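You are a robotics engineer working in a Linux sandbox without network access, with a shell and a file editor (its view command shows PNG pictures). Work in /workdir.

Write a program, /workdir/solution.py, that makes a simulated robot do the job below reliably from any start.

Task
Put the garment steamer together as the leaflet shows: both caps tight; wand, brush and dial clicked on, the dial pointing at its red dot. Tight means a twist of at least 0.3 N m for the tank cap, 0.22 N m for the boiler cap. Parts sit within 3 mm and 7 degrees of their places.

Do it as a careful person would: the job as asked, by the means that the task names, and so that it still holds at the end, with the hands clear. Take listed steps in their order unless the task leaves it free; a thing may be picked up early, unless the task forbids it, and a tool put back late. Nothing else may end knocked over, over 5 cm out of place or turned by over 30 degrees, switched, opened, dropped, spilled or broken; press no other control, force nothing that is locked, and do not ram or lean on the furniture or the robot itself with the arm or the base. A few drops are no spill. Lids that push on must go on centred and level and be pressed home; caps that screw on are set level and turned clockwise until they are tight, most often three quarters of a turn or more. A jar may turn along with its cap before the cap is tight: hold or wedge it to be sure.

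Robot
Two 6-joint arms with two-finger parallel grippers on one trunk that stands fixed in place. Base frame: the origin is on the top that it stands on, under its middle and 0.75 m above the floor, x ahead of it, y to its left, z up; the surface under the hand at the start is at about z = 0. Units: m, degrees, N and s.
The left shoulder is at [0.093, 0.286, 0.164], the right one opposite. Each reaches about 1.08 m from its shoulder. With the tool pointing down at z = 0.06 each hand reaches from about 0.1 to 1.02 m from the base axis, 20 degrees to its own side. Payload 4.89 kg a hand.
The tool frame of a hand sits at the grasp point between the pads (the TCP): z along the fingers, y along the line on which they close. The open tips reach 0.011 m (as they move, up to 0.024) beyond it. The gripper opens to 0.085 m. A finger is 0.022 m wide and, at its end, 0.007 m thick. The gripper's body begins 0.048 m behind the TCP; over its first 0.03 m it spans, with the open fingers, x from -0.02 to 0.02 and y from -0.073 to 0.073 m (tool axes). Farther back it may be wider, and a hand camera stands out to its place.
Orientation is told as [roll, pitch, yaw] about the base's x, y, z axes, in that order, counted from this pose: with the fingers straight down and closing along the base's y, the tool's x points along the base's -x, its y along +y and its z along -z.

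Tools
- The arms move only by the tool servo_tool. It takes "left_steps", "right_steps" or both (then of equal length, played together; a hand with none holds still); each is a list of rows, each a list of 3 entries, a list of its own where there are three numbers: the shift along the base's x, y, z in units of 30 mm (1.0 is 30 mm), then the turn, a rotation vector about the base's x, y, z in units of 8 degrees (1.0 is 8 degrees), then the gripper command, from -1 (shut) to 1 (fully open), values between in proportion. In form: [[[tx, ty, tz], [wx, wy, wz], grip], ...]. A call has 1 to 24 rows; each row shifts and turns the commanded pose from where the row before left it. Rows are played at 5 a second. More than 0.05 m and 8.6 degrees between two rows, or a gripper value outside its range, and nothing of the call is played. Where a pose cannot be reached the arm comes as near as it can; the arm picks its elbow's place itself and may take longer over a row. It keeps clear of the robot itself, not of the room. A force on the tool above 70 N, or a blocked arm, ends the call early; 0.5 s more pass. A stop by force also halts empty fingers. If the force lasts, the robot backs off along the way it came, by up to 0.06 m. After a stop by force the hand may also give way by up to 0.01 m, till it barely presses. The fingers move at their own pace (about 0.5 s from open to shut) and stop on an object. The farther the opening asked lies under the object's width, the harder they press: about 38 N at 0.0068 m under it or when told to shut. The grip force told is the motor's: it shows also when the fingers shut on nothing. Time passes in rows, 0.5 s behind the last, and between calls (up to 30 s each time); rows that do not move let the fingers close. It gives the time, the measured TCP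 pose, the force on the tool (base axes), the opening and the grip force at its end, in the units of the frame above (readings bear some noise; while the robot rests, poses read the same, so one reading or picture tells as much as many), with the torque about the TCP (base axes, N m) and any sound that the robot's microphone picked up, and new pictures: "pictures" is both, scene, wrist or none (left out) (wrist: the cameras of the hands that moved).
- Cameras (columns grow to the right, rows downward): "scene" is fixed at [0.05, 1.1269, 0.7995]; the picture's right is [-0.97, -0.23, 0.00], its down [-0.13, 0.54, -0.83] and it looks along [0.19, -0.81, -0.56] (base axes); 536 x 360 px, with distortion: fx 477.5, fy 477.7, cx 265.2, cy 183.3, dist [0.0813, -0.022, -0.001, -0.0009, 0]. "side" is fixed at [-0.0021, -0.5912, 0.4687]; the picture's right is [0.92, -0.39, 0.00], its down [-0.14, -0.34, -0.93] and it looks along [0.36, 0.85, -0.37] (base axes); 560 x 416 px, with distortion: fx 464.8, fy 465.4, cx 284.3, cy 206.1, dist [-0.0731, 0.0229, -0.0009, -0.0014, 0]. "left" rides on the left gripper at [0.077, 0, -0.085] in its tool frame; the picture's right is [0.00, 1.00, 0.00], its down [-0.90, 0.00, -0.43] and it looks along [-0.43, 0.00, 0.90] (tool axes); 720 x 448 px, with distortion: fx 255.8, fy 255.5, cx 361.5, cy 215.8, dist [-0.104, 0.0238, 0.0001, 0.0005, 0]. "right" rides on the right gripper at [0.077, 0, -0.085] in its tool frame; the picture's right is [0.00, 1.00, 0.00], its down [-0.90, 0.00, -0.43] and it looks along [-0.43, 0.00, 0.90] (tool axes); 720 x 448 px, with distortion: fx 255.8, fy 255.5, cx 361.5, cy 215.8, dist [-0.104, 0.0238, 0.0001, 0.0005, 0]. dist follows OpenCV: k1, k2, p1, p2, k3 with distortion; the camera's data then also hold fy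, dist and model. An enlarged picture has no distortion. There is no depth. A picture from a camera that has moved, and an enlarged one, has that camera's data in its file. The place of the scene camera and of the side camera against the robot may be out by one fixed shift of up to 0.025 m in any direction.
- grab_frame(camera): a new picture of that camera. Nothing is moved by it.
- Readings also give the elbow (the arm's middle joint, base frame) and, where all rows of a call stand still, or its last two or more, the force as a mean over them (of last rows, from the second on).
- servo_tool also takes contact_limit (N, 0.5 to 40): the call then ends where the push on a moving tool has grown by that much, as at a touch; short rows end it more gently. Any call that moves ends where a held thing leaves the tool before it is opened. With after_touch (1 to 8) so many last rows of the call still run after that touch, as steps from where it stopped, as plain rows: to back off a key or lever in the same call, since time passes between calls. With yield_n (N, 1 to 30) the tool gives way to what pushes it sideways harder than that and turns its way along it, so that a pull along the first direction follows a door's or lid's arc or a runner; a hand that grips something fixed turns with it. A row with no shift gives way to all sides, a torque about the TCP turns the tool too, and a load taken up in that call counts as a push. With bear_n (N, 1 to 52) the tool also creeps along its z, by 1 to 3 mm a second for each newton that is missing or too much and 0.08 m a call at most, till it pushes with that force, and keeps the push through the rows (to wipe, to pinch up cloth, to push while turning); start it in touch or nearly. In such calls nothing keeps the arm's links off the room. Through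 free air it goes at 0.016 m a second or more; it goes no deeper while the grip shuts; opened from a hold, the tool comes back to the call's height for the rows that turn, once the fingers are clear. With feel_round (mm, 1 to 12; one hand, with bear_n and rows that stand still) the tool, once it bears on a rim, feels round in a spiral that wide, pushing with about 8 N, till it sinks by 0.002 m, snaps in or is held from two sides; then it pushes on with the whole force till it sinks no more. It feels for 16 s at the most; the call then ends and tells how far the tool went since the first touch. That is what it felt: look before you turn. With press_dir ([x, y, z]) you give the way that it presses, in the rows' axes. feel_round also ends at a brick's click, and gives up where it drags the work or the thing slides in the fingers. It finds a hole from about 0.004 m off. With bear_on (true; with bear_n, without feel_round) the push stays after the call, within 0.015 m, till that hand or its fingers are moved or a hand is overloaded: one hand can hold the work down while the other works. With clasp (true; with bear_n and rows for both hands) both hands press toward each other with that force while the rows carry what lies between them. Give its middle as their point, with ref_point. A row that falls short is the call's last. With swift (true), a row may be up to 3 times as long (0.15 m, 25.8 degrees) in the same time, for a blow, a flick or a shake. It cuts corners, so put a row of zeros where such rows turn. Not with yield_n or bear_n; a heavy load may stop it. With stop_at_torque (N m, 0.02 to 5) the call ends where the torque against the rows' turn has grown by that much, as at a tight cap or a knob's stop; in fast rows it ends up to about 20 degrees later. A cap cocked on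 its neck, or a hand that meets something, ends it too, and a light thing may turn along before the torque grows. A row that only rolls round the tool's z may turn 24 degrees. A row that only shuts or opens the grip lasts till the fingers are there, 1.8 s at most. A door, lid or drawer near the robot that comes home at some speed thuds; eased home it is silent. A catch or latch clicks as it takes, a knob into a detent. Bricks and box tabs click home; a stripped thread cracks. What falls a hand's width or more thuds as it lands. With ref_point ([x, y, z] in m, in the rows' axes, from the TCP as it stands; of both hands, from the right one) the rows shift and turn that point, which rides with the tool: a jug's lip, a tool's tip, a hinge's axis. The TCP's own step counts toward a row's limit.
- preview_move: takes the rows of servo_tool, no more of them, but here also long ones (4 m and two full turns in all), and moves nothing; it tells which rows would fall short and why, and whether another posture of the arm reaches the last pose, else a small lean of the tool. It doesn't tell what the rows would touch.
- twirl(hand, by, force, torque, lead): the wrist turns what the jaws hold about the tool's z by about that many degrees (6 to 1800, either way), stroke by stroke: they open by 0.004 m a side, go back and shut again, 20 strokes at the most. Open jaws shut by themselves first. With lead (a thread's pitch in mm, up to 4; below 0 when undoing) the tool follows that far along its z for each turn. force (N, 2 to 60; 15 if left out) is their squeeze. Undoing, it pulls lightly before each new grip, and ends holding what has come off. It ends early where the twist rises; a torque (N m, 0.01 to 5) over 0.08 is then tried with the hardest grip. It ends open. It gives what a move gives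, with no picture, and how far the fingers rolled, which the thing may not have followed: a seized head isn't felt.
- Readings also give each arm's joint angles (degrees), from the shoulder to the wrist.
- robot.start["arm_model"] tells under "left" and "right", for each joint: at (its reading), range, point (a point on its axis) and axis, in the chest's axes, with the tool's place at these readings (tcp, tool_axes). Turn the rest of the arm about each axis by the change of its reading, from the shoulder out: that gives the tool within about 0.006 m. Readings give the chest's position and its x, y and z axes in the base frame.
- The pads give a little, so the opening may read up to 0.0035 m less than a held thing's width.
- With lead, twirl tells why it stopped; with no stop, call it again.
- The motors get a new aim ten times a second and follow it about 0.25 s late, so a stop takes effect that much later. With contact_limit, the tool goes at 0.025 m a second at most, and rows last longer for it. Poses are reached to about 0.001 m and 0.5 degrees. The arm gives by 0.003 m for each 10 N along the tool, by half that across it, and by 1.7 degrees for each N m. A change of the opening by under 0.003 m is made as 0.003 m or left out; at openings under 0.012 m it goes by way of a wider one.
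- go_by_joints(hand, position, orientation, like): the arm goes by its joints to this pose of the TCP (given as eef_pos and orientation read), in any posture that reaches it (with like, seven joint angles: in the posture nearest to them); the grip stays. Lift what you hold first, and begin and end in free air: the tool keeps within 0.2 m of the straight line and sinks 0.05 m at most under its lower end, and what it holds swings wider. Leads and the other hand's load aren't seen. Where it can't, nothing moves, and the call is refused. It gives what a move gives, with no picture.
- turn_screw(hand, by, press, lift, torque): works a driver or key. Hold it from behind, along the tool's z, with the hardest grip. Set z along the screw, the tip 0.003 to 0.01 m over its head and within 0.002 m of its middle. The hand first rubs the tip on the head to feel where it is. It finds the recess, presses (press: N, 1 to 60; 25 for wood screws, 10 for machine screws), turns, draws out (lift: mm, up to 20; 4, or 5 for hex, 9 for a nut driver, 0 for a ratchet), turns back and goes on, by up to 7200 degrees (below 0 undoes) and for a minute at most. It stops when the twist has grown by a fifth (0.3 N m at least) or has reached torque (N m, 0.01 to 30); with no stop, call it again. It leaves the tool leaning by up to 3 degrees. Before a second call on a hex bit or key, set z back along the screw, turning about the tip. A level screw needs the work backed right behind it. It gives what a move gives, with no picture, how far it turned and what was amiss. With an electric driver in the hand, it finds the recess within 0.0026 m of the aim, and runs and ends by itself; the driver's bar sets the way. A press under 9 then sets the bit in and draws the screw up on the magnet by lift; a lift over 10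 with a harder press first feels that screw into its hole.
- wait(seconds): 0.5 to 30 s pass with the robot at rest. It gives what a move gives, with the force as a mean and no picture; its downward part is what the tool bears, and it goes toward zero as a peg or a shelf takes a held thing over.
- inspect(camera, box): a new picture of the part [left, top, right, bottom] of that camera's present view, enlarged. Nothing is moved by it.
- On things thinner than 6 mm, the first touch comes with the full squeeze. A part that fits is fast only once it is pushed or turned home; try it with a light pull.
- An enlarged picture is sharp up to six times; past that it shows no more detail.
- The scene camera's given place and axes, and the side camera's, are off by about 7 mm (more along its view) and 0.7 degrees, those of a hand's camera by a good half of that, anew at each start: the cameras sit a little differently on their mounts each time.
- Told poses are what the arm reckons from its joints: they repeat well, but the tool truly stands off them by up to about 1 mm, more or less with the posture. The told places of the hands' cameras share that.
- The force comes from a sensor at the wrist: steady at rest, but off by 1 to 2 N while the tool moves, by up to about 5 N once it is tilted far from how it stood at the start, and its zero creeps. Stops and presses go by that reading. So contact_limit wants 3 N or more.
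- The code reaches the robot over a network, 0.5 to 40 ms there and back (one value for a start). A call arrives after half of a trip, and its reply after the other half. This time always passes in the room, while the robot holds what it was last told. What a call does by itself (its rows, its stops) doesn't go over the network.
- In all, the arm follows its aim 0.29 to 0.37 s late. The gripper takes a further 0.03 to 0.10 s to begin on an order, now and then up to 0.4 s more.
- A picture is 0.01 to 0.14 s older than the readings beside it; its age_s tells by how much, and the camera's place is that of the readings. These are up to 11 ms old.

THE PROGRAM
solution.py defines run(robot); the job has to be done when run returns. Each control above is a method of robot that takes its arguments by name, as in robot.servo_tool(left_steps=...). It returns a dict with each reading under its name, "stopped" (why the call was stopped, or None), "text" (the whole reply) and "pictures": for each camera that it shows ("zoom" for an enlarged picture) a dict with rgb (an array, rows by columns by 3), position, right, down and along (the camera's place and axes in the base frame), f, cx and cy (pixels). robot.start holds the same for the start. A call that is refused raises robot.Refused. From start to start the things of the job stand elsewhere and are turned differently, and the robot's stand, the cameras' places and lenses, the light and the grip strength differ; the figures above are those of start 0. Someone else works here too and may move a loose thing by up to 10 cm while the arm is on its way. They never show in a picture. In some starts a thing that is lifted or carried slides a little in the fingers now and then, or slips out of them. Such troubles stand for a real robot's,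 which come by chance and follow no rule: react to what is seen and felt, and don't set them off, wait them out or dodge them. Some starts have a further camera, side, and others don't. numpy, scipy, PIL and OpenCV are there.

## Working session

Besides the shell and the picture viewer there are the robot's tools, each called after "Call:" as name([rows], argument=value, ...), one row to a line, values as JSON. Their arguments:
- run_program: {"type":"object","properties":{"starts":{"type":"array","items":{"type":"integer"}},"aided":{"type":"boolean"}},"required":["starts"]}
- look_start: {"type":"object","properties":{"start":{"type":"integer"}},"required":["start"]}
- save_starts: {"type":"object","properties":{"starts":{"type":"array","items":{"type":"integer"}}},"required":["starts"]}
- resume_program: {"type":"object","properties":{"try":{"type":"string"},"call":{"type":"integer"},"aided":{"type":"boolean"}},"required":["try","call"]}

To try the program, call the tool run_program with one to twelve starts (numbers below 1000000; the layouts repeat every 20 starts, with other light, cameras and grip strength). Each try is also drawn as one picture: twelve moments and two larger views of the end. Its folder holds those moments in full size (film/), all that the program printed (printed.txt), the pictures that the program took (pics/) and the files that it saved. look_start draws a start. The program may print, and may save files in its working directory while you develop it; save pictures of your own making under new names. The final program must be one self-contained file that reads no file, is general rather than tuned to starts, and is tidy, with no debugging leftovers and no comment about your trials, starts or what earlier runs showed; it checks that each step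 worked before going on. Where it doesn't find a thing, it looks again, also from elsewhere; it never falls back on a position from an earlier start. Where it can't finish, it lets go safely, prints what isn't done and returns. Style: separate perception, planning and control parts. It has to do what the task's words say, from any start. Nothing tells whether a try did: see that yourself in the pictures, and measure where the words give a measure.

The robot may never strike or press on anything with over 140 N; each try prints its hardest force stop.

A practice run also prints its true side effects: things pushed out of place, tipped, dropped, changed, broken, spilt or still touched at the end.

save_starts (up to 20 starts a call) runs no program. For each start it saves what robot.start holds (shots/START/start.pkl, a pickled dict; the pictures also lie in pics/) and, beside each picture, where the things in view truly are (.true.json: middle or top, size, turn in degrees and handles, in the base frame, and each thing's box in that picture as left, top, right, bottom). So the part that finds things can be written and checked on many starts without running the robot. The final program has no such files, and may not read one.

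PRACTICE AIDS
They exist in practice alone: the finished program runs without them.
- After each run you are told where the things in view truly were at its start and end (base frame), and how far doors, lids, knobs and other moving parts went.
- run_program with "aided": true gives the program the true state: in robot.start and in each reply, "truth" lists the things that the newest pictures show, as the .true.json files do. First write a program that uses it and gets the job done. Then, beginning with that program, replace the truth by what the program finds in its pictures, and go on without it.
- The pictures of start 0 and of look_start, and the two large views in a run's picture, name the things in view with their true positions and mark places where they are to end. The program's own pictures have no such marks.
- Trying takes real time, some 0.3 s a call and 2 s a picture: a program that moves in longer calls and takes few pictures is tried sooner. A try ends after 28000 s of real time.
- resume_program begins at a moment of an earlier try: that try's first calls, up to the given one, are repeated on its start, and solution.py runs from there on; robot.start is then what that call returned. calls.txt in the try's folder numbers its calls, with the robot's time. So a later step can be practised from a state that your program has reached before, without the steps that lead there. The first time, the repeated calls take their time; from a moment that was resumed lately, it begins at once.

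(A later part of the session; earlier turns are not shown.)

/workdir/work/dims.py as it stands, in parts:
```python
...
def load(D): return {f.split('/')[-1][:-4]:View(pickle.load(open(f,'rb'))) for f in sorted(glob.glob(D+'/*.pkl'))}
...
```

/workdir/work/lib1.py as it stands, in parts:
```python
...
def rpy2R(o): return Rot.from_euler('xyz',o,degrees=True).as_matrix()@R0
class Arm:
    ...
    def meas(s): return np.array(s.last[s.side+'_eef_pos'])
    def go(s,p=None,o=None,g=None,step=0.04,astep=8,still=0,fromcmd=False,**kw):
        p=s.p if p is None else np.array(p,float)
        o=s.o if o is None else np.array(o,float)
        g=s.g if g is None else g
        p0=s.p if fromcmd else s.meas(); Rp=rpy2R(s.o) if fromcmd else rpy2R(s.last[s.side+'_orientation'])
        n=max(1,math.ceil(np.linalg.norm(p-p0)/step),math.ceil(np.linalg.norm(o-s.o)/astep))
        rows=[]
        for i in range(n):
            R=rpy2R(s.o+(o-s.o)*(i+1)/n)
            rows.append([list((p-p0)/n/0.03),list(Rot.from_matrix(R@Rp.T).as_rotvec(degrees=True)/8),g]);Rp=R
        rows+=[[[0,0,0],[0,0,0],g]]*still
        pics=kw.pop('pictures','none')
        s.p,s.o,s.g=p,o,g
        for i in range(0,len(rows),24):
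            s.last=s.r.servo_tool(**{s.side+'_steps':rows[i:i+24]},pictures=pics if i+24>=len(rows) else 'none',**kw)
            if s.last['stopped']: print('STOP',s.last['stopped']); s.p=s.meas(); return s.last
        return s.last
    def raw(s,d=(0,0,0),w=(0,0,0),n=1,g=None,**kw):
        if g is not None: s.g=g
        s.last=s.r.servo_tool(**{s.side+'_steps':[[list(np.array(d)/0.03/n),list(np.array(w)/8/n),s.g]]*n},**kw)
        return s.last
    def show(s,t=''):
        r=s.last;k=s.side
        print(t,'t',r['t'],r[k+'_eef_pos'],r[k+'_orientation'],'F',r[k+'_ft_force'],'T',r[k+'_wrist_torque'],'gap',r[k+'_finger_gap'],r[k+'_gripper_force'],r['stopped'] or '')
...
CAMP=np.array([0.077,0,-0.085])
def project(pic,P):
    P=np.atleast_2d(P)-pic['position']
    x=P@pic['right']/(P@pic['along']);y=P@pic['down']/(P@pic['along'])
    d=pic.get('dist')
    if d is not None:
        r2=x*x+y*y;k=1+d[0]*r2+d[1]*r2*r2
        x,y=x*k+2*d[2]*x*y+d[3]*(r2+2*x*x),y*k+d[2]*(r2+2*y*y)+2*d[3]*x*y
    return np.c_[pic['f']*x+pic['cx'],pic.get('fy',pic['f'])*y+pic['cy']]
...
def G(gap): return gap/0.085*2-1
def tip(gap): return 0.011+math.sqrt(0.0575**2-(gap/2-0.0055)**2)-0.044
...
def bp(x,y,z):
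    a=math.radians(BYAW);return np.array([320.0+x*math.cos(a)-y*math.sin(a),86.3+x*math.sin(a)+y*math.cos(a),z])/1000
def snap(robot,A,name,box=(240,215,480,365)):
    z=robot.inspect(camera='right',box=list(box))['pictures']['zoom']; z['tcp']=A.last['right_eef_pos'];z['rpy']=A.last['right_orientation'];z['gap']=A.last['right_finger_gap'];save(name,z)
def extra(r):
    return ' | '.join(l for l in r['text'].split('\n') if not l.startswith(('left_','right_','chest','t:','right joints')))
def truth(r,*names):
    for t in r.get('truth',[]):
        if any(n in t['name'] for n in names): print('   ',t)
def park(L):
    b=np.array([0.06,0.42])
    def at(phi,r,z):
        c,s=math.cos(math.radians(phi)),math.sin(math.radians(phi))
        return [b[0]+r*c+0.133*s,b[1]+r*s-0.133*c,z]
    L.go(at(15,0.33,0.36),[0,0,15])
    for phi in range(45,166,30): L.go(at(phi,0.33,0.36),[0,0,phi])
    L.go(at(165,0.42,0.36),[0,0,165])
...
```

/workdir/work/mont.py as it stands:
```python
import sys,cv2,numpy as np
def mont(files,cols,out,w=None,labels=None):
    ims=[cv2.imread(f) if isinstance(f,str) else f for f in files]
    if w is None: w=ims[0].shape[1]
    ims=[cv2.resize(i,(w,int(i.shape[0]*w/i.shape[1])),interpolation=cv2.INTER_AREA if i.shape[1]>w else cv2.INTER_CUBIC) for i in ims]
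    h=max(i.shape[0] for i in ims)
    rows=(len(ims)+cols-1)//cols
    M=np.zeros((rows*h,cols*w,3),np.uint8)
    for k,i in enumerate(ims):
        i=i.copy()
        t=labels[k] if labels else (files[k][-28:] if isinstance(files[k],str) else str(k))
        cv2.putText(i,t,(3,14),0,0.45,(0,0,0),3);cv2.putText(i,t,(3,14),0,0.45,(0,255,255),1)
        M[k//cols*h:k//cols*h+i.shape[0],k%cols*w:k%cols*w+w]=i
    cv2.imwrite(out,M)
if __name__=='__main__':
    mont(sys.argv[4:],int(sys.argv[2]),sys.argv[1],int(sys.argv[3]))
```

View /workdir/runs/012_start0/film.png

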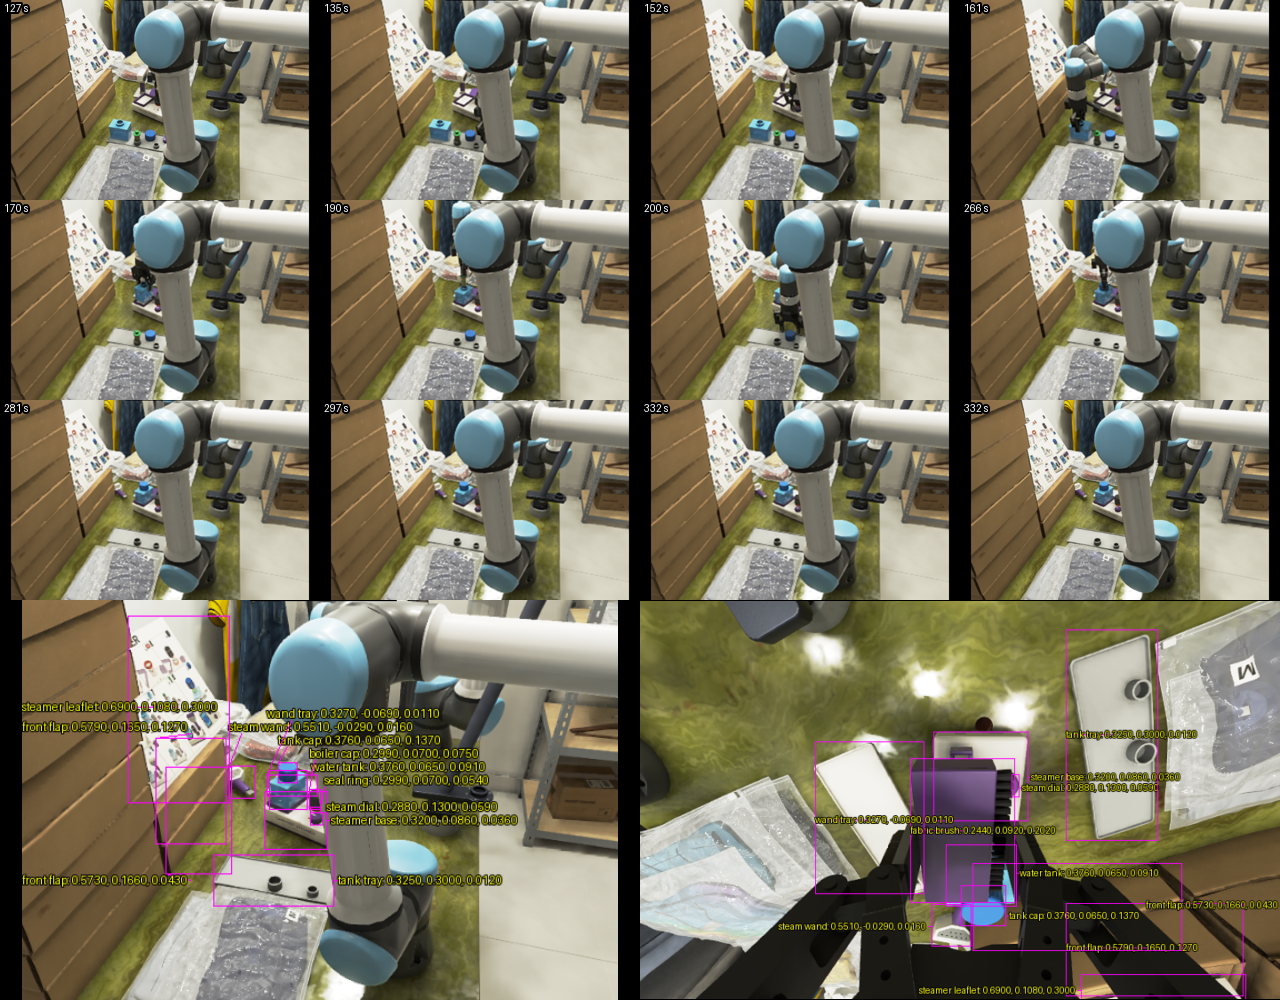

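View /workdir/runs/012_start0/wand_grip.png

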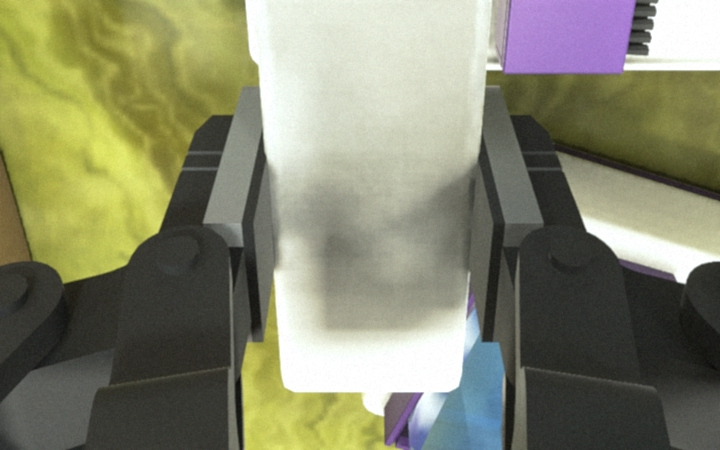

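```bash
cd /workdir; cat > work/e7.py <<'EOF'
def look(A,*names):
    r=A.raw(pictures='wrist');truth(r,*names)
def push(A,name,forces):
    for f in forces:
        r=A.raw((0,0,-0.03),n=10,contact_limit=f,pictures='wrist');A.show('push %g'%f);print(extra(r));truth(r,name,'base');A.p=A.meas()
        if 'heard' in r['text']:break
def run(robot):
    A=Arm(robot,'right');A.g=G(0.022)
    for z in(0.168,0.19,0.215):
        A.go([0.427,-0.0701,z],step=0.01,pictures='wrist');A.show('lift');truth(A.last,'wand')
        if A.last['right_gripper_force']<5:
            A.last=robot.wait(seconds=2);look(A,'wand');return
    P=bp(74,22,60)
    A.go([0.3,-0.03,0.215],[0,0,30],step=0.02);A.show('carry');A.go([P[0],P[1],0.215],[0,0,-21.0],step=0.02);A.go([P[0],P[1],0.074+0.110+tip(0.032)],still=2);A.show('hover');look(A,'wand');snap(robot,A,'wand_hover',(200,160,520,360))
    if A.last['right_gripper_force']<5:return
    push(A,'wand',(4,8,12,16,20,25))
    A.raw(g=G(0.05));A.go([P[0],P[1],0.26],pictures='wrist');truth(A.last,'wand')
    A.go([0.3584,-0.0696,0.26],[0,0,89.3],G(0.064));A.go([0.3584,-0.0696,0.06]);A.go([0.3584,-0.0696,0.006+tip(0.048)],step=0.005,still=1)
    A.raw(g=G(0.038));A.raw();A.show('brush grip');look(A,'brush')
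    A.go([0.3584,-0.0696,0.06],step=0.006);A.go([0.3584,-0.0696,0.23],step=0.025);look(A,'brush')
    P=bp(74,22-4.5,60)
    A.go([P[0],P[1],0.23],[0,0,-21.0],step=0.025);A.go([P[0],P[1],0.193+0.002+tip(0.048)],still=2);A.show('hover');look(A,'brush');snap(robot,A,'brush_hover',(200,160,520,360))
    if A.last['right_gripper_force']<5:return
    push(A,'brush',(4,8,12,16,20,25))
    A.raw(g=G(0.07));A.go([P[0],P[1],0.3],pictures='wrist');truth(A.last,'brush')
EOF
cat work/lib1.py work/e7.py > solution.py
```

```text
(no output)
```

Call:
resume_program(try="012_start0", call=180, aided=true)

```text
start 0: the program ran to its end; ended at 323 s after 33 calls; force stops 0; side effects: none; picture: runs/013_start0/film.png
truly, at the start (base frame, m): steamer base middle [0.32, 0.087, 0.036], turned 159.0 degrees; limescale trap middle [0.245, 0.328, 0.032], turned -90.0 degrees; seal ring middle [0.219, -0.068, 0.008], turned -91.0 degrees; water tank middle [0.415, 0.3, 0.045], turned -90.0 degrees; filter cartridge middle [0.33, 0.326, 0.039], turned -90.0 degrees; boiler cap middle [0.287, -0.051, 0.022], turned 80.0 degrees; steam dial middle [0.211, 0.282, 0.012], turned -140.0 degrees; tank cap middle [0.285, 0.28, 0.02], turned -90.0 degrees; steam wand middle [0.427, -0.07, 0.072], turned -91.0 degrees; fabric brush middle [0.359, -0.069, 0.013], turned -91.0 degrees; front flap middle [0.57, 0.533, 0.295], turned to 0.0 degrees (shut 0.0, open 90.0); front flap middle [0.575, 0.523, 0.379], turned to 0.0 degrees (shut 0.0, open 90.0); front flap middle [0.572, 0.537, 0.211], turned to 0.0 degrees (shut 0.0, open 90.0); front flap middle [0.569, 0.506, 0.462], turned to 0.0 degrees (shut 0.0, open 90.0); front flap middle [0.578, 0.54, 0.127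], turned to 0.0 degrees (shut 0.0, open 90.0); steamer leaflet middle [0.69, 0.108, 0.3], turned -90.0 degrees
truly, at the end (base frame, m): steamer base middle [0.32, 0.086, 0.036], turned 159.0 degrees; seal ring middle [0.298, 0.07, 0.054], turned -112.0 degrees; water tank middle [0.376, 0.065, 0.091], turned -19.0 degrees; boiler cap middle [0.299, 0.07, 0.075], turned 175.0 degrees; steam dial middle [0.288, 0.13, 0.059], turned 159.0 degrees; tank cap middle [0.376, 0.065, 0.137], turned 28.0 degrees; steam wand middle [0.243, 0.092, 0.118], turned 159.0 degrees; fabric brush middle [0.244, 0.096, 0.18], turned 159.0 degrees; wand tray middle [0.327, -0.069, 0.011], turned -91.0 degrees; tank tray middle [0.325, 0.3, 0.012], turned -90.0 degrees; front flap middle [0.579, 0.165, 0.127], turned to 0.0 degrees (shut 0.0, open 90.0); front flap middle [0.573, 0.166, 0.043], turned to 0.0 degrees (shut 0.0, open 90.0); steamer leaflet middle [0.69, 0.108, 0.3], turned -90.0 degrees
truly, parts that move: front flap turns from 0 (shut) to 90 (open) degrees: 0 at the start, 0 to 0 on the way, 0 at the end; front flap turns from 0 (shut) to 90 (open) degrees: 0 at the start, 0 to 0 on the way, 0 at the end; front flap turns from 0 (shut) to 90 (open) degrees: 0 at the start, 0 to 0 on the way, 0 at the end; front flap turns from 0 (shut) to 90 (open) degrees: 0 at the start, 0 to 0 on the way, 0 at the end; front flap turns from 0 (shut) to 90 (open) degrees: 0 at the start, 0 to 0 on the way, 0 at the end; front flap turns from 0 (shut) to 90 (open) degrees: 0 at the start, 0 to 0 on the way, 0 at the end; front flap turns from 0 (shut) to 90 (open) degrees: 0 at the start, 0 to 0 on the way, 0 at the end; mailer box lid turns from 0 (shut) to 112 (open) degrees: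 -0 at the start, -0 to -0 on the way, -0 at the end
{'name': 'fabric brush', 'centre': [0.245, 0.096, 0.193], 'size': [0.087, 0.048, 0.018], 'yaw': 159.0, 'tilt': 0, 'foot_top_z': [0.184, 0.202]}
push 8 t 317.0 [0.2447, 0.0959, 0.2077] [-0.1, -0.2, -21.1] F [-0.2, -0.7, -0.1] T [-0.05, 0.0, 0.04] gap 0.0481 32.5 stopped in row 2 (right hand): the force on the tool changed by as much as was asked; the commanded pose now lies on the row's line, as far along as the tool got
stopped in row 2 (right hand): the force on the tool changed by as much as was asked; the commanded pose now lies on the row's line, as far along as the tool got
    {'name': 'steamer base', 'centre': [0.32, 0.086, 0.036], 'size': [0.2, 0.11, 0.072], 'yaw': 159.0, 'tilt': 0, 'foot_top_z': [0.0, 0.072]}
    {'name': 'fabric brush', 'centre': [0.244, 0.096, 0.192], 'size': [0.087, 0.048, 0.018], 'yaw': 159.0, 'tilt': 0, 'foot_top_z': [0.183, 0.201]}
push 12 t 319.0 [0.2447, 0.0957, 0.1971] [0.0, -0.2, -21.1] F [-0.2, 0.0, 1.7] T [-0.07, -0.04, 0.03] gap 0.0481 32.6 stopped in row 7 (right hand): the force on the tool changed by as much as was asked; the commanded pose now lies on the row's line, as far along as the tool got
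stopped in row 7 (right hand): the force on the tool changed by as much as was asked; the commanded pose now lies on the row's line, as far along as the tool got
    {'name': 'steamer base', 'centre': [0.32, 0.086, 0.036], 'size': [0.2, 0.11, 0.072], 'yaw': 159.0, 'tilt': 0, 'foot_top_z': [0.0, 0.072]}
    {'name': 'fabric brush', 'centre': [0.244, 0.096, 0.182], 'size': [0.087, 0.048, 0.018], 'yaw': 159.0, 'tilt': 0, 'foot_top_z': [0.172, 0.191]}
push 16 t 320.3 [0.2446, 0.0956, 0.1961] [-0.1, -0.2, -21.1] F [0.4, -2.0, -1.6] T [0.01, 0.03, 0.07] gap 0.0481 33.0 stopped in row 4 (right hand): the force on the tool changed by as much as was asked; the commanded pose now lies on the row's line, as far along as the tool got
heard: snap | stopped in row 4 (right hand): the force on the tool changed by as much as was asked; the commanded pose now lies on the row's line, as far along as the tool got
    {'name': 'steamer base', 'centre': [0.32, 0.086, 0.036], 'size': [0.2, 0.11, 0.072], 'yaw': 159.0, 'tilt': 0, 'foot_top_z': [0.0, 0.072]}
    {'name': 'fabric brush', 'centre': [0.244, 0.096, 0.18], 'size': [0.087, 0.048, 0.018], 'yaw': 159.0, 'tilt': 0, 'foot_top_z': [0.171, 0.189]}
    {'name': 'fabric brush', 'centre': [0.244, 0.096, 0.18], 'size': [0.087, 0.048, 0.018], 'yaw': 159.0, 'tilt': 0, 'foot_top_z': [0.171, 0.189]}
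```

```bash
cd /workdir; R=runs/013_start0; grep -v '^$' $R/printed.txt | grep -v tray| grep -v '^stopped' | sed "s/'size[^]]*\], //" | cut -c1-170 | head -70; cat $R/calls.txt | tail -n +180 | tr '\n' ';' | sed 's/servo_tool//g'
```

```text
lift t 277.6 [0.427, -0.0706, 0.1681] [-0.2, -0.1, 89.3] F [-0.3, 0.1, -1.3] T [-0.03, -0.08, -0.01] gap 0.032 33.5 
    {'name': 'steam wand', 'centre': [0.427, -0.07, 0.102], 'yaw': -91.0, 'tilt': 0, 'foot_top_z': [0.034, 0.169]}
lift t 278.8 [0.4275, -0.0696, 0.1897] [-0.2, -0.1, 89.3] F [-0.1, 0.3, -1.3] T [-0.05, -0.03, -0.02] gap 0.032 33.7 
    {'name': 'steam wand', 'centre': [0.428, -0.069, 0.123], 'yaw': -91.0, 'tilt': 0, 'foot_top_z': [0.056, 0.191]}
lift t 280.0 [0.4262, -0.0699, 0.2152] [-0.2, -0.1, 89.3] F [0.4, 0.3, -1.2] T [-0.05, 0.03, 0.0] gap 0.032 33.8 
    {'name': 'steam wand', 'centre': [0.426, -0.069, 0.149], 'yaw': -91.0, 'tilt': 0, 'foot_top_z': [0.081, 0.216]}
carry t 282.3 [0.2999, -0.0306, 0.2151] [0.1, -0.2, 29.8] F [0.1, 0.2, -0.8] T [-0.01, 0.03, 0.01] gap 0.032 34.3 
hover t 285.5 [0.2426, 0.0921, 0.2077] [0.0, 0.3, -20.9] F [0.0, 0.0, -0.9] T [-0.02, -0.01, 0.02] gap 0.032 33.5 
    {'name': 'steam wand', 'centre': [0.242, 0.092, 0.141], 'yaw': 159.0, 'tilt': 1, 'foot_top_z': [0.073, 0.209]}
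push 4 t 288.7 [0.2431, 0.0921, 0.1855] [-0.1, 0.1, -20.9] F [-0.1, -0.2, 1.2] T [-0.22, -0.13, 0.01] gap 0.032 33.3 stopped in row 9 (right hand): the force on the tool 
    {'name': 'steamer base', 'centre': [0.32, 0.086, 0.036], 'yaw': 159.0, 'tilt': 0, 'foot_top_z': [0.0, 0.072]}
    {'name': 'steam wand', 'centre': [0.243, 0.092, 0.119], 'yaw': 159.0, 'tilt': 0, 'foot_top_z': [0.051, 0.187]}
push 8 t 289.9 [0.2431, 0.092, 0.1855] [-0.1, 0.2, -20.9] F [-0.1, -0.4, 1.4] T [-0.1, -0.12, 0.0] gap 0.032 33.6 stopped in row 3 (right hand): the force on the tool cha
    {'name': 'steamer base', 'centre': [0.32, 0.086, 0.036], 'yaw': 159.0, 'tilt': 0, 'foot_top_z': [0.0, 0.072]}
    {'name': 'steam wand', 'centre': [0.243, 0.092, 0.119], 'yaw': 159.0, 'tilt': 0, 'foot_top_z': [0.051, 0.187]}
push 12 t 291.1 [0.2432, 0.092, 0.1855] [-0.1, 0.2, -20.9] F [0.1, -0.4, 1.2] T [-0.13, -0.03, 0.01] gap 0.032 33.6 stopped in row 4 (right hand): the force on the tool c
    {'name': 'steamer base', 'centre': [0.32, 0.086, 0.036], 'yaw': 159.0, 'tilt': 0, 'foot_top_z': [0.0, 0.072]}
    {'name': 'steam wand', 'centre': [0.243, 0.092, 0.119], 'yaw': 159.0, 'tilt': 0, 'foot_top_z': [0.051, 0.187]}
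push 16 t 292.5 [0.2427, 0.0915, 0.1841] [0.0, 0.1, -20.9] F [-2.4, -1.3, -1.4] T [-0.07, -0.14, 0.01] gap 0.032 33.4 stopped in row 4 (right hand): the force on the tool
heard: snap | stopped in row 4 (right hand): the force on the tool changed by as much as was asked; the commanded pose now lies on the row's line, as far along as the too
    {'name': 'steamer base', 'centre': [0.32, 0.086, 0.036], 'yaw': 159.0, 'tilt': 0, 'foot_top_z': [0.0, 0.072]}
    {'name': 'steam wand', 'centre': [0.243, 0.092, 0.118], 'yaw': 159.0, 'tilt': 0, 'foot_top_z': [0.05, 0.185]}
    {'name': 'steam wand', 'centre': [0.243, 0.092, 0.118], 'yaw': 159.0, 'tilt': 0, 'foot_top_z': [0.05, 0.185]}
brush grip t 303.7 [0.3585, -0.0688, 0.0286] [0.1, -0.1, 89.3] F [0.9, 0.8, 1.8] T [0.0, -0.08, 0.02] gap 0.0481 32.5 
    {'name': 'fabric brush', 'centre': [0.358, -0.069, 0.013], 'yaw': -91.0, 'tilt': 0, 'foot_top_z': [0.004, 0.022]}
    {'name': 'fabric brush', 'centre': [0.359, -0.07, 0.214], 'yaw': -91.0, 'tilt': 0, 'foot_top_z': [0.205, 0.223]}
hover t 313.7 [0.2452, 0.0961, 0.2164] [0.0, -0.2, -21.2] F [0.0, -0.1, 0.2] T [0.02, 0.0, 0.02] gap 0.0481 32.1 
    {'name': 'fabric brush', 'centre': [0.245, 0.096, 0.201], 'yaw': 159.0, 'tilt': 0, 'foot_top_z': [0.192, 0.21]}
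push 4 t 316.0 [0.245, 0.0956, 0.2084] [0.0, -0.2, -21.2] F [0.1, -0.4, 0.0] T [0.05, 0.0, -0.01] gap 0.0481 32.2 stopped in row 5 (right hand): the force on the tool cha
    {'name': 'steamer base', 'centre': [0.32, 0.086, 0.036], 'yaw': 159.0, 'tilt': 0, 'foot_top_z': [0.0, 0.072]}
    {'name': 'fabric brush', 'centre': [0.245, 0.096, 0.193], 'yaw': 159.0, 'tilt': 0, 'foot_top_z': [0.184, 0.202]}
push 8 t 317.0 [0.2447, 0.0959, 0.2077] [-0.1, -0.2, -21.1] F [-0.2, -0.7, -0.1] T [-0.05, 0.0, 0.04] gap 0.0481 32.5 stopped in row 2 (right hand): the force on the tool
    {'name': 'steamer base', 'centre': [0.32, 0.086, 0.036], 'yaw': 159.0, 'tilt': 0, 'foot_top_z': [0.0, 0.072]}
    {'name': 'fabric brush', 'centre': [0.244, 0.096, 0.192], 'yaw': 159.0, 'tilt': 0, 'foot_top_z': [0.183, 0.201]}
push 12 t 319.0 [0.2447, 0.0957, 0.1971] [0.0, -0.2, -21.1] F [-0.2, 0.0, 1.7] T [-0.07, -0.04, 0.03] gap 0.0481 32.6 stopped in row 7 (right hand): the force on the tool
    {'name': 'steamer base', 'centre': [0.32, 0.086, 0.036], 'yaw': 159.0, 'tilt': 0, 'foot_top_z': [0.0, 0.072]}
    {'name': 'fabric brush', 'centre': [0.244, 0.096, 0.182], 'yaw': 159.0, 'tilt': 0, 'foot_top_z': [0.172, 0.191]}
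push 16 t 320.3 [0.2446, 0.0956, 0.1961] [-0.1, -0.2, -21.1] F [0.4, -2.0, -1.6] T [0.01, 0.03, 0.07] gap 0.0481 33.0 stopped in row 4 (right hand): the force on the tool
heard: snap | stopped in row 4 (right hand): the force on the tool changed by as much as was asked; the commanded pose now lies on the row's line, as far along as the too
    {'name': 'steamer base', 'centre': [0.32, 0.086, 0.036], 'yaw': 159.0, 'tilt': 0, 'foot_top_z': [0.0, 0.072]}
    {'name': 'fabric brush', 'centre': [0.244, 0.096, 0.18], 'yaw': 159.0, 'tilt': 0, 'foot_top_z': [0.171, 0.189]}
    {'name': 'fabric brush', 'centre': [0.244, 0.096, 0.18], 'yaw': 159.0, 'tilt': 0, 'foot_top_z': [0.171, 0.189]}
180 276.4 s inspect;181 277.6 s ;182 278.8 s ;183 280.0 s ;184 282.3 s ;185 284.3 s ;186 285.5 s ;187 286.3 s ;188 286.3 s inspect;189 288.7 s ;190 289.9 s ;191 291.1 s ;192 292.5 s ;193 293.5 s ;194 294.5 s ;195 297.9 s ;196 299.7 s ;197 301.9 s ;198 302.9 s ;199 303.7 s ;200 304.5 s ;201 306.3 s ;202 308.3 s ;203 309.1 s ;204 312.5 s ;205 313.7 s ;206 314.5 s ;207 314.6 s inspect;208 316.0 s ;209 317.0 s ;210 319.0 s ;211 320.3 s ;212 321.4 s ;213 322.5 s ;
```

```bash
cd /workdir; cat > work/lay.py <<'EOF'
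import pickle,json,glob,numpy as np
for s in range(20):
    st=pickle.load(open(f'shots/{s}/start.pkl','rb'))
    T={}
    for f in glob.glob(f'shots/{s}/pics/*.true.json'):
        for t in json.load(open(f))['things']: T[t['name']]=t
    b=T['steamer base'];a=np.radians(b['yaw']);c=np.array(b['centre'][:2]);R=np.array([[np.cos(a),-np.sin(a)],[np.sin(a),np.cos(a)]])
    f=lambda x,y:np.round(c*1000+R@[x,y]).astype(int)
    g=lambda n:np.round(np.array(T[n]['centre'][:2])*1000).astype(int) if n in T else None
    print(s,'yaw',b['yaw'],'neck',f(14,22),'frame',f(-60,0),'sock',f(74,22),'pin',f(45,-30),'wand',g('steam wand'),'tank',g('water tank'),'L',st['left_eef_pos'],'R',st['right_eef_pos'],st['right_orientation'][2])
print(st.keys());print(json.dumps(st['arm_model']['right'])[:1500])
EOF
python3 work/lay.py
```

```text
0 yaw 159.0 neck [299  71] frame [376  65] sock [243  93] pin [289 131] wand [427 -70] tank [415 300] L [0.5066, 0.3916, 0.2888] R [0.4745, -0.012, 0.2749] 0.0
1 yaw 71.0 neck [306 124] frame [302  47] sock [325 181] pin [365 137] wand [429 -90] tank [415 300] L [0.3976, 0.3964, 0.3447] R [0.554, -0.0886, 0.2697] 0.0
2 yaw -108.0 neck [311  88] frame [313 165] sock [292  31] pin [252  74] wand [ 425 -100] tank [415 300] L [0.5017, 0.4129, 0.2845] R [0.5583, -0.0522, 0.3069] 0.0
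3 yaw 23.0 neck [208 134] frame [149  85] sock [264 157] pin [257  98] wand [433 -88] tank [415 300] L [0.4571, 0.4584, 0.309] R [0.5582, -0.0622, 0.3451] -0.2
4 yaw -64.0 neck [330 103] frame [278 160] sock [356  49] pin [297  52] wand [433 -81] tank [415 300] L [0.4938, 0.3933, 0.279] R [0.4731, -0.0328, 0.2922] -0.2
5 yaw -179.0 neck [228 104] frame [302 127] sock [168 103] pin [196 155] wand [434 -97] tank [415 300] L [0.4281, 0.3622, 0.3319] R [0.4741, -0.0183, 0.3489] -0.1
6 yaw -57.0 neck [332 100] frame [273 150] sock [365  50] pin [305  46] wand [ 425 -100] tank [415 300] L [0.4015, 0.3921, 0.3631] R [0.4745, -0.0055, 0.2752] 0.0
7 yaw -177.0 neck [210  35] frame [283  61] sock [150  32] pin [176  86] wand [ 431 -129] tank [415 250] L [0.4774, 0.2941, 0.305] R [0.5422, -0.1446, 0.3194] 0.0
8 yaw 47.0 neck [309 114] frame [275  45] sock [350 158] pin [369 101] wand [429 -92] tank [415 300] L [0.5042, 0.3701, 0.2782] R [0.5603, -0.0239, 0.3446] 0.0
9 yaw 19.0 neck [315 138] frame [252  93] sock [372 158] pin [361  99] wand [432 -95] tank [415 300] L [0.4377, 0.4144, 0.3309] R [0.4747, 0.0141, 0.2777] 0.0
10 yaw -100.0 neck [336  75] frame [327 152] sock [326  16] pin [280  54] wand [ 425 -100] tank [415 300] L [0.4572, 0.4013, 0.3059] R [0.4733, -0.0337, 0.2953] 0.1
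11 yaw 173.0 neck [189 -11] frame [266   2] sock [130  -4] pin [165  44] wand [ 432 -188] tank [415 200] L [0.5128, 0.2258, 0.2919] R [0.5128, -0.2273, 0.3492] 0.0
12 yaw -101.0 neck [290  68] frame [282 145] sock [278   9] pin [233  48] wand [ 425 -100] tank [415 300] L [0.482, 0.4852, 0.3263] R [0.5541, -0.087, 0.3021] 0.0
13 yaw 173.0 neck [178  63] frame [255  76] sock [119  70] pin [154 118] wand [425 -54] tank [415 300] L [0.4923, 0.4199, 0.2688] R [0.4743, 0.0157, 0.2873] 0.1
14 yaw 74.0 neck [242 120] frame [242  42] sock [258 177] pin [300 135] wand [435 -87] tank [415 300] L [0.427, 0.3639, 0.3471] R [0.4733, -0.0369, 0.3023] 0.1
15 yaw -167.0 neck [264  57] frame [331  95] sock [206  44] pin [222 101] wand [429 -82] tank [415 300] L [0.425, 0.3664, 0.3007] R [0.5581, -0.0544, 0.2994] -0.1
16 yaw -76.0 neck [259  98] frame [219 164] sock [273  40] pin [216  55] wand [ 425 -100] tank [415 300] L [0.4253, 0.4921, 0.2663] R [0.5574, -0.0643, 0.3141] 0.0
17 yaw 173.0 neck [246  12] frame [323  25] sock [187  19] pin [222  67] wand [ 432 -134] tank [415 250] L [0.5088, 0.3284, 0.2908] R [0.4678, -0.0822, 0.3554] 0.0
18 yaw -172.0 neck [300 141] frame [370 173] sock [241 133] pin [262 188] wand [ 425 -100] tank [415 300] L [0.4438, 0.4209, 0.2932] R [0.5583, -0.0556, 0.3445] -0.1
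19 yaw 154.0 neck [295  93] frame [371  81] sock [241 120] pin [290 154] wand [431 -74] tank [415 300] L [0.4678, 0.3901, 0.3463] R [0.561, -0.0146, 0.3368] -0.1
dict_keys(['stopped', 'text', 't', 'left_eef_pos', 'left_orientation', 'left_ft_force', 'left_wrist_torque', 'left_finger_gap', 'left_gripper_force', 'left_joint angles', 'left_elbow', 'right_eef_pos', 'right_orientation', 'right_ft_force', 'right_wrist_torque', 'right_finger_gap', 'right_gripper_force', 'right_joint angles', 'right_elbow', 'chest position', 'chest axes', 'pictures', 'arm_model'])
{"at": [26.99, 19.05, 0.0, 69.02, 88.04, 90.0, 27.05], "range": [[-170.0, 170.0], [-95.0, 112.0], [0.0, 0.0], [2.0, 164.0], [-66.0, 273.0], [-170.0, 170.0], [-175.0, 175.0]], "point": [[0.06, -0.42, 0.0], [-0.0026, -0.297, 0.0], [-0.0026, -0.297, 0.0], [0.1804, -0.3508, 0.4018], [0.5295, -0.173, 0.415], [0.4719, -0.0598, 0.415], [0.5609, -0.0144, 0.3149]], "axis": [[0.0, 0.0, 1.0], [-0.4539, 0.891, 0.0], [0.0, 0.0, 0.0], [-0.4539, 0.891, 0.0], [0.4539, -0.891, 0.0], [-0.891, -0.4539, 0.0004], [-0.0004, -0.0003, -1.0]], "slides": [false, false, false, false, false, false, false], "tcp": [0.5609, -0.0145, 0.1729], "tool_axes": [[-1.0, 0.0009, 0.0004], [0.0009, 1.0, -0.0003], [-0.0004, -0.0003, -1.0]]}
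```

```bash
cd /workdir; cat work/dims.py; cat > work/e8.py <<'EOF'
import time
def run(robot):
    A=Arm(robot,'right'); L=Arm(robot,'left')
    T={t['name']:t for t in robot.start['truth']}
    rec=[]
    def shot(tag,box):
        r=robot.inspect(camera='right',box=[int(b) for b in box]);z=r['pictures']['zoom']
        for t in r.get('truth',[]):T[t['name']]=t
        rec.append(dict(tag=tag,pic=z,tcp=A.last['right_eef_pos'],rpy=A.last['right_orientation'],gap=A.last['right_finger_gap'],truth=dict(T)))
    def cam():
        R=rpy2R(A.last['right_orientation']);return dict(position=A.meas()+R@CAMP,right=R@[0,1,0],down=R@[-0.902,0,-0.431],along=R@[-0.431,0,0.902],f=255.8,cx=361.5,cy=215.8)
    def aim(tag,P,half):
        c=cam();uv=project(c,P)[0];d=np.dot(np.array(P)-c['position'],c['along']);h=min(max(255.8*half/d,37.5),140);w=h*1.6
        u=np.clip(uv[0],w,720-w);v=np.clip(uv[1],h,448-h);shot(tag,(u-w,v-h,u+w,v+h))
    def over(P,H,yaw,back=0):
        R=rpy2R([0,0,yaw]);A.go(np.array(P)+[0,0,H]-R@(CAMP-[back,0,0]),[0,0,yaw],astep=8,still=1)
    A.go([0.33,0.0,0.3],[0,0,0]); park(L)
    for y in(0.26,0.08,-0.1):
        A.go([0.31,y,0.27],still=1);shot('survey',(136,0,584,280))
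    if robot.start['right_eef_pos'][0]<0: return
    b=T['steamer base'];c=np.array([*b['centre'][:2],0.05])
    for yaw in(-60,30,120,200):
        over(c,0.19,yaw,0.03);shot('base',(136,0,584,280))
    for n,yaw in(('limescale trap',60),('filter cartridge',20),('tank cap',90),('steam dial',-20),('water tank',0),('steam wand',90),('fabric brush',90),('boiler cap',90),('seal ring',0)):
        t=T[n];P=np.array([*t['centre'][:2],t['foot_top_z'][1]]);half=np.hypot(*t['size'][:2])/2+0.012
        H=0.14 if n not in('fabric brush','boiler cap') else 0.24-P[2]
        if A.p[2]<0.2 and n in('water tank','steam wand'):A.go([*A.p[:2],0.2])
        over(P,H,yaw);aim('over '+n,P,half)
        A.go([P[0],P[1],P[2]+0.05],still=1);aim('hover '+n,P-[0,0,t['size'][2]/3],half+0.005)
        if n in('water tank','steam wand'):
            A.go([P[0]-0.05,P[1],P[2]+0.05],[0,0,0],still=1);aim('side '+n,P-[0,0,0.03],0.06)
            A.go([*A.p[:2],0.2])
    pickle.dump(rec,open('rec.pkl','wb'))
    A.go([0.3,0.05,0.25],[0,0,0])
    def prev(p,o):
        R=rpy2R(o);Rp=rpy2R(A.o)
        return robot.preview_move(right_steps=[[[0,0,0],[0,0,o[2]/16],1]]*2+[[list((np.array(p)-A.p)/0.03),list(Rot.from_matrix(R@rpy2R([0,0,o[2]]).T).as_rotvec(degrees=True)/8),1]])
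    if abs(b['centre'][0]-0.2)<0.015:
        r=prev((0.13,0,0.21),[0,0,0]);print({k:v for k,v in r.items() if k!='pictures'})
        for p in((0.13,0,0.21),(0.119,0.07,0.21),(0.149,0.085,0.12),(0.189,-0.011,0.095),(0.08,0,0.25),(0.165,0.044,0.075)):
            for yaw in(-90,-30,30,90,150,210):
                print(p,yaw,prev(p,[0,0,yaw])['text'][:200].replace('\n',' | '))
EOF
cat work/lib1.py work/e8.py > solution.py
```

```text
import sys,pickle,glob;sys.path.insert(0,'work')
from geo import *
import mont
def load(D): return {f.split('/')[-1][:-4]:View(pickle.load(open(f,'rb'))) for f in sorted(glob.glob(D+'/*.pkl'))}
def fit(make,x0,views,sigmas=(1.0,0.6,0.4,0.25,0.2,0.15,0.15),fixed=(),others=(),shift=0.3,out=None):
    # make(p)->(solids,T,mount); per view free shift with prior
    keys=[k for k in x0 if k not in fixed];p=dict(x0);nv=len(views);sh=np.zeros((nv,3))
    def pts(p,i,eye=None):
        S,T,M=make(p);C=views[i].told@twist(M);C[:3,3]+=sh[i]*MM;e=apply(inv(T),C[:3,3])
        E=[s.edges(e) for s in S if s.drawn];P=apply(T,np.concatenate([a for a,_ in E]));t=np.concatenate([b for _,b in E])@T[:3,:3].T
        return P,t,C,S,T
    for sg in sigmas:
        rows=[];ims=[]
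        for i,v in enumerate(views):
            P,t,C,S,T=pts(p,i);Q=apply(inv(C),P);uv=v.pixels(Q);tt=v.pixels(apply(inv(C),P+t*1e-4))-uv
            sc=v.f[0]/Q[:,2]*MM;L=np.linalg.norm(tt,axis=1)
            ok=v.inside(uv)&unhidden(P,C[:3,3],[(S,T)]+list(others))&(L>0.03*sc)
            n=(tt/L[:,None])[:,::-1]*[1,-1]
            J=np.zeros((len(P),len(keys)+3*nv))
            for j,k in enumerate(keys):
                q=dict(p);q[k]+=0.01;P2,_,C2,_,_=pts(q,i);J[:,j]=((v.pixels(apply(inv(C2),P2))-uv)*n).sum(1)/0.01/sc
            for j in range(3): J[:,len(keys)+3*i+j]=((v.pixels(apply(inv(C),P-np.eye(3)[j]*1e-5))-uv)*n).sum(1)/0.01/sc
            w,s=peaks(v,uv[ok],n[ok],int(3*sg*sc.mean())+4)
            rows.append((J[ok],w/sc[ok,None],s,uv[ok],np.maximum(sg,0.6/sc[ok])))
        dx=np.zeros(len(keys)+3*nv);pr=np.r_[np.full(len(keys),1/3.0**2),np.full(3*nv,1/shift**2)]*5
        for it in range(6):
            H=np.diag(pr);b=-pr*np.r_[np.zeros(len(keys)),sh.ravel()];fr=[]
            for J,w,s,uv,sgv in rows:
                r=s*np.exp(-0.5*((w-(J@dx)[:,None])/sgv[:,None])**2);tot=r.sum(1)
                tg=(r*w).sum(1)/(tot+1e-9);wt=tot/(tot+0.3)/sgv**2*0.3
                H+=J.T@(J*wt[:,None]);b+=J.T@(wt*tg);fr.append(tot>0.25)
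            dx=np.linalg.solve(H,b)
        for j,k in enumerate(keys):p[k]+=dx[j]
        sh+=dx[len(keys):].reshape(-1,3)
    print({k:round(float(v),2) for k,v in p.items()},'support',[round(float(f.mean()),2) for f in fr],'shift',sh.std().round(2))
    if out:
        ims=[]
        for v,(J,w,s,uv,_),f in zip(views,rows,fr):
            im=cv2.resize(v.rgb[:,:,::-1],None,fx=1.5,fy=1.5)
            for u,g in zip(uv,f): cv2.circle(im,tuple(np.round(((u+.5)*1.5-.5)*16).astype(int)),18,(0,255,0) if g else (0,0,255),-1,cv2.LINE_AA,4)
            ims.append(im)
        return p,ims
    return p
def base(p):
    z=p['z']
    S=[Solid((100,55),(0,z),drawn=False),
       Solid((p['fa'],p['fb']),(z,p['fz']),(p['fx'],p['fy']),bore=(p['fia'],p['fib']),lead=p['fl']),
       Solid((p['sa'],p['sb']),(z,p['sz']),(p['sx'],p['sy']),bore=(p['sia'],p['sib']),lead=p['sl']),
       Solid(p['nr'],(z,p['nz']),(p['nx'],p['ny']),bore=p['ni'],lead=p['nl'],bevel=p['nb']),
       Solid(p['pr'],(z,p['pz']),(p['px'],p['py']),bevel=p['pb'])]
    for k,a in enumerate((180,135,90,45)):
        S.append(Solid(p['d%d'%k],(z+p['dz'],z+p['dz']),(p['px']+p['dr']*math.cos(math.radians(a)),p['py']+p['dr']*math.sin(math.radians(a)))))
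    return S,pose((p['X']*MM,p['Y']*MM,0),p['yaw']),np.r_[np.array([p['m0'],p['m1'],p['m2']])*MM,np.radians([p['m3'],p['m4'],p['m5']])]
if __name__=='__main__':
    V=load('runs/005_start0');m=np.load('work/m0.npy')
    x=dict(X=320.1,Y=86.4,yaw=159,z=50,fa=33,fb=47,fz=62,fx=-60,fy=0,fia=29,fib=43,fl=2,sa=14.3,sb=12.3,sz=68,sx=74,sy=22,sia=9.3,sib=7.3,sl=2,nr=14.6,nz=72,nx=14,ny=22,ni=9.8,nl=1,nb=0.4,pr=2.5,pz=60,px=45,py=-30,pb=0.8,d0=2.5,d1=1,d2=1.3,d3=1.7,dr=20.5,dz=0.15)
    for i in range(6):x['m%d'%i]=m[i]*1000 if i<3 else math.degrees(m[i])
    names=[n for n in V if n[:-1] in('base','sock','neck','pin','frame')]
    p,ims=fit(base,x,[V[n] for n in names],fixed=('fx','fy','ny'),out=1)
    pickle.dump(p,open('work/basefit.pk','wb'))
    mont.mont([i for i,n in zip(ims,names) if n in('base0','base3','sock1','neck2','pin1','frame1')],2,'work/m.png',1000)
```

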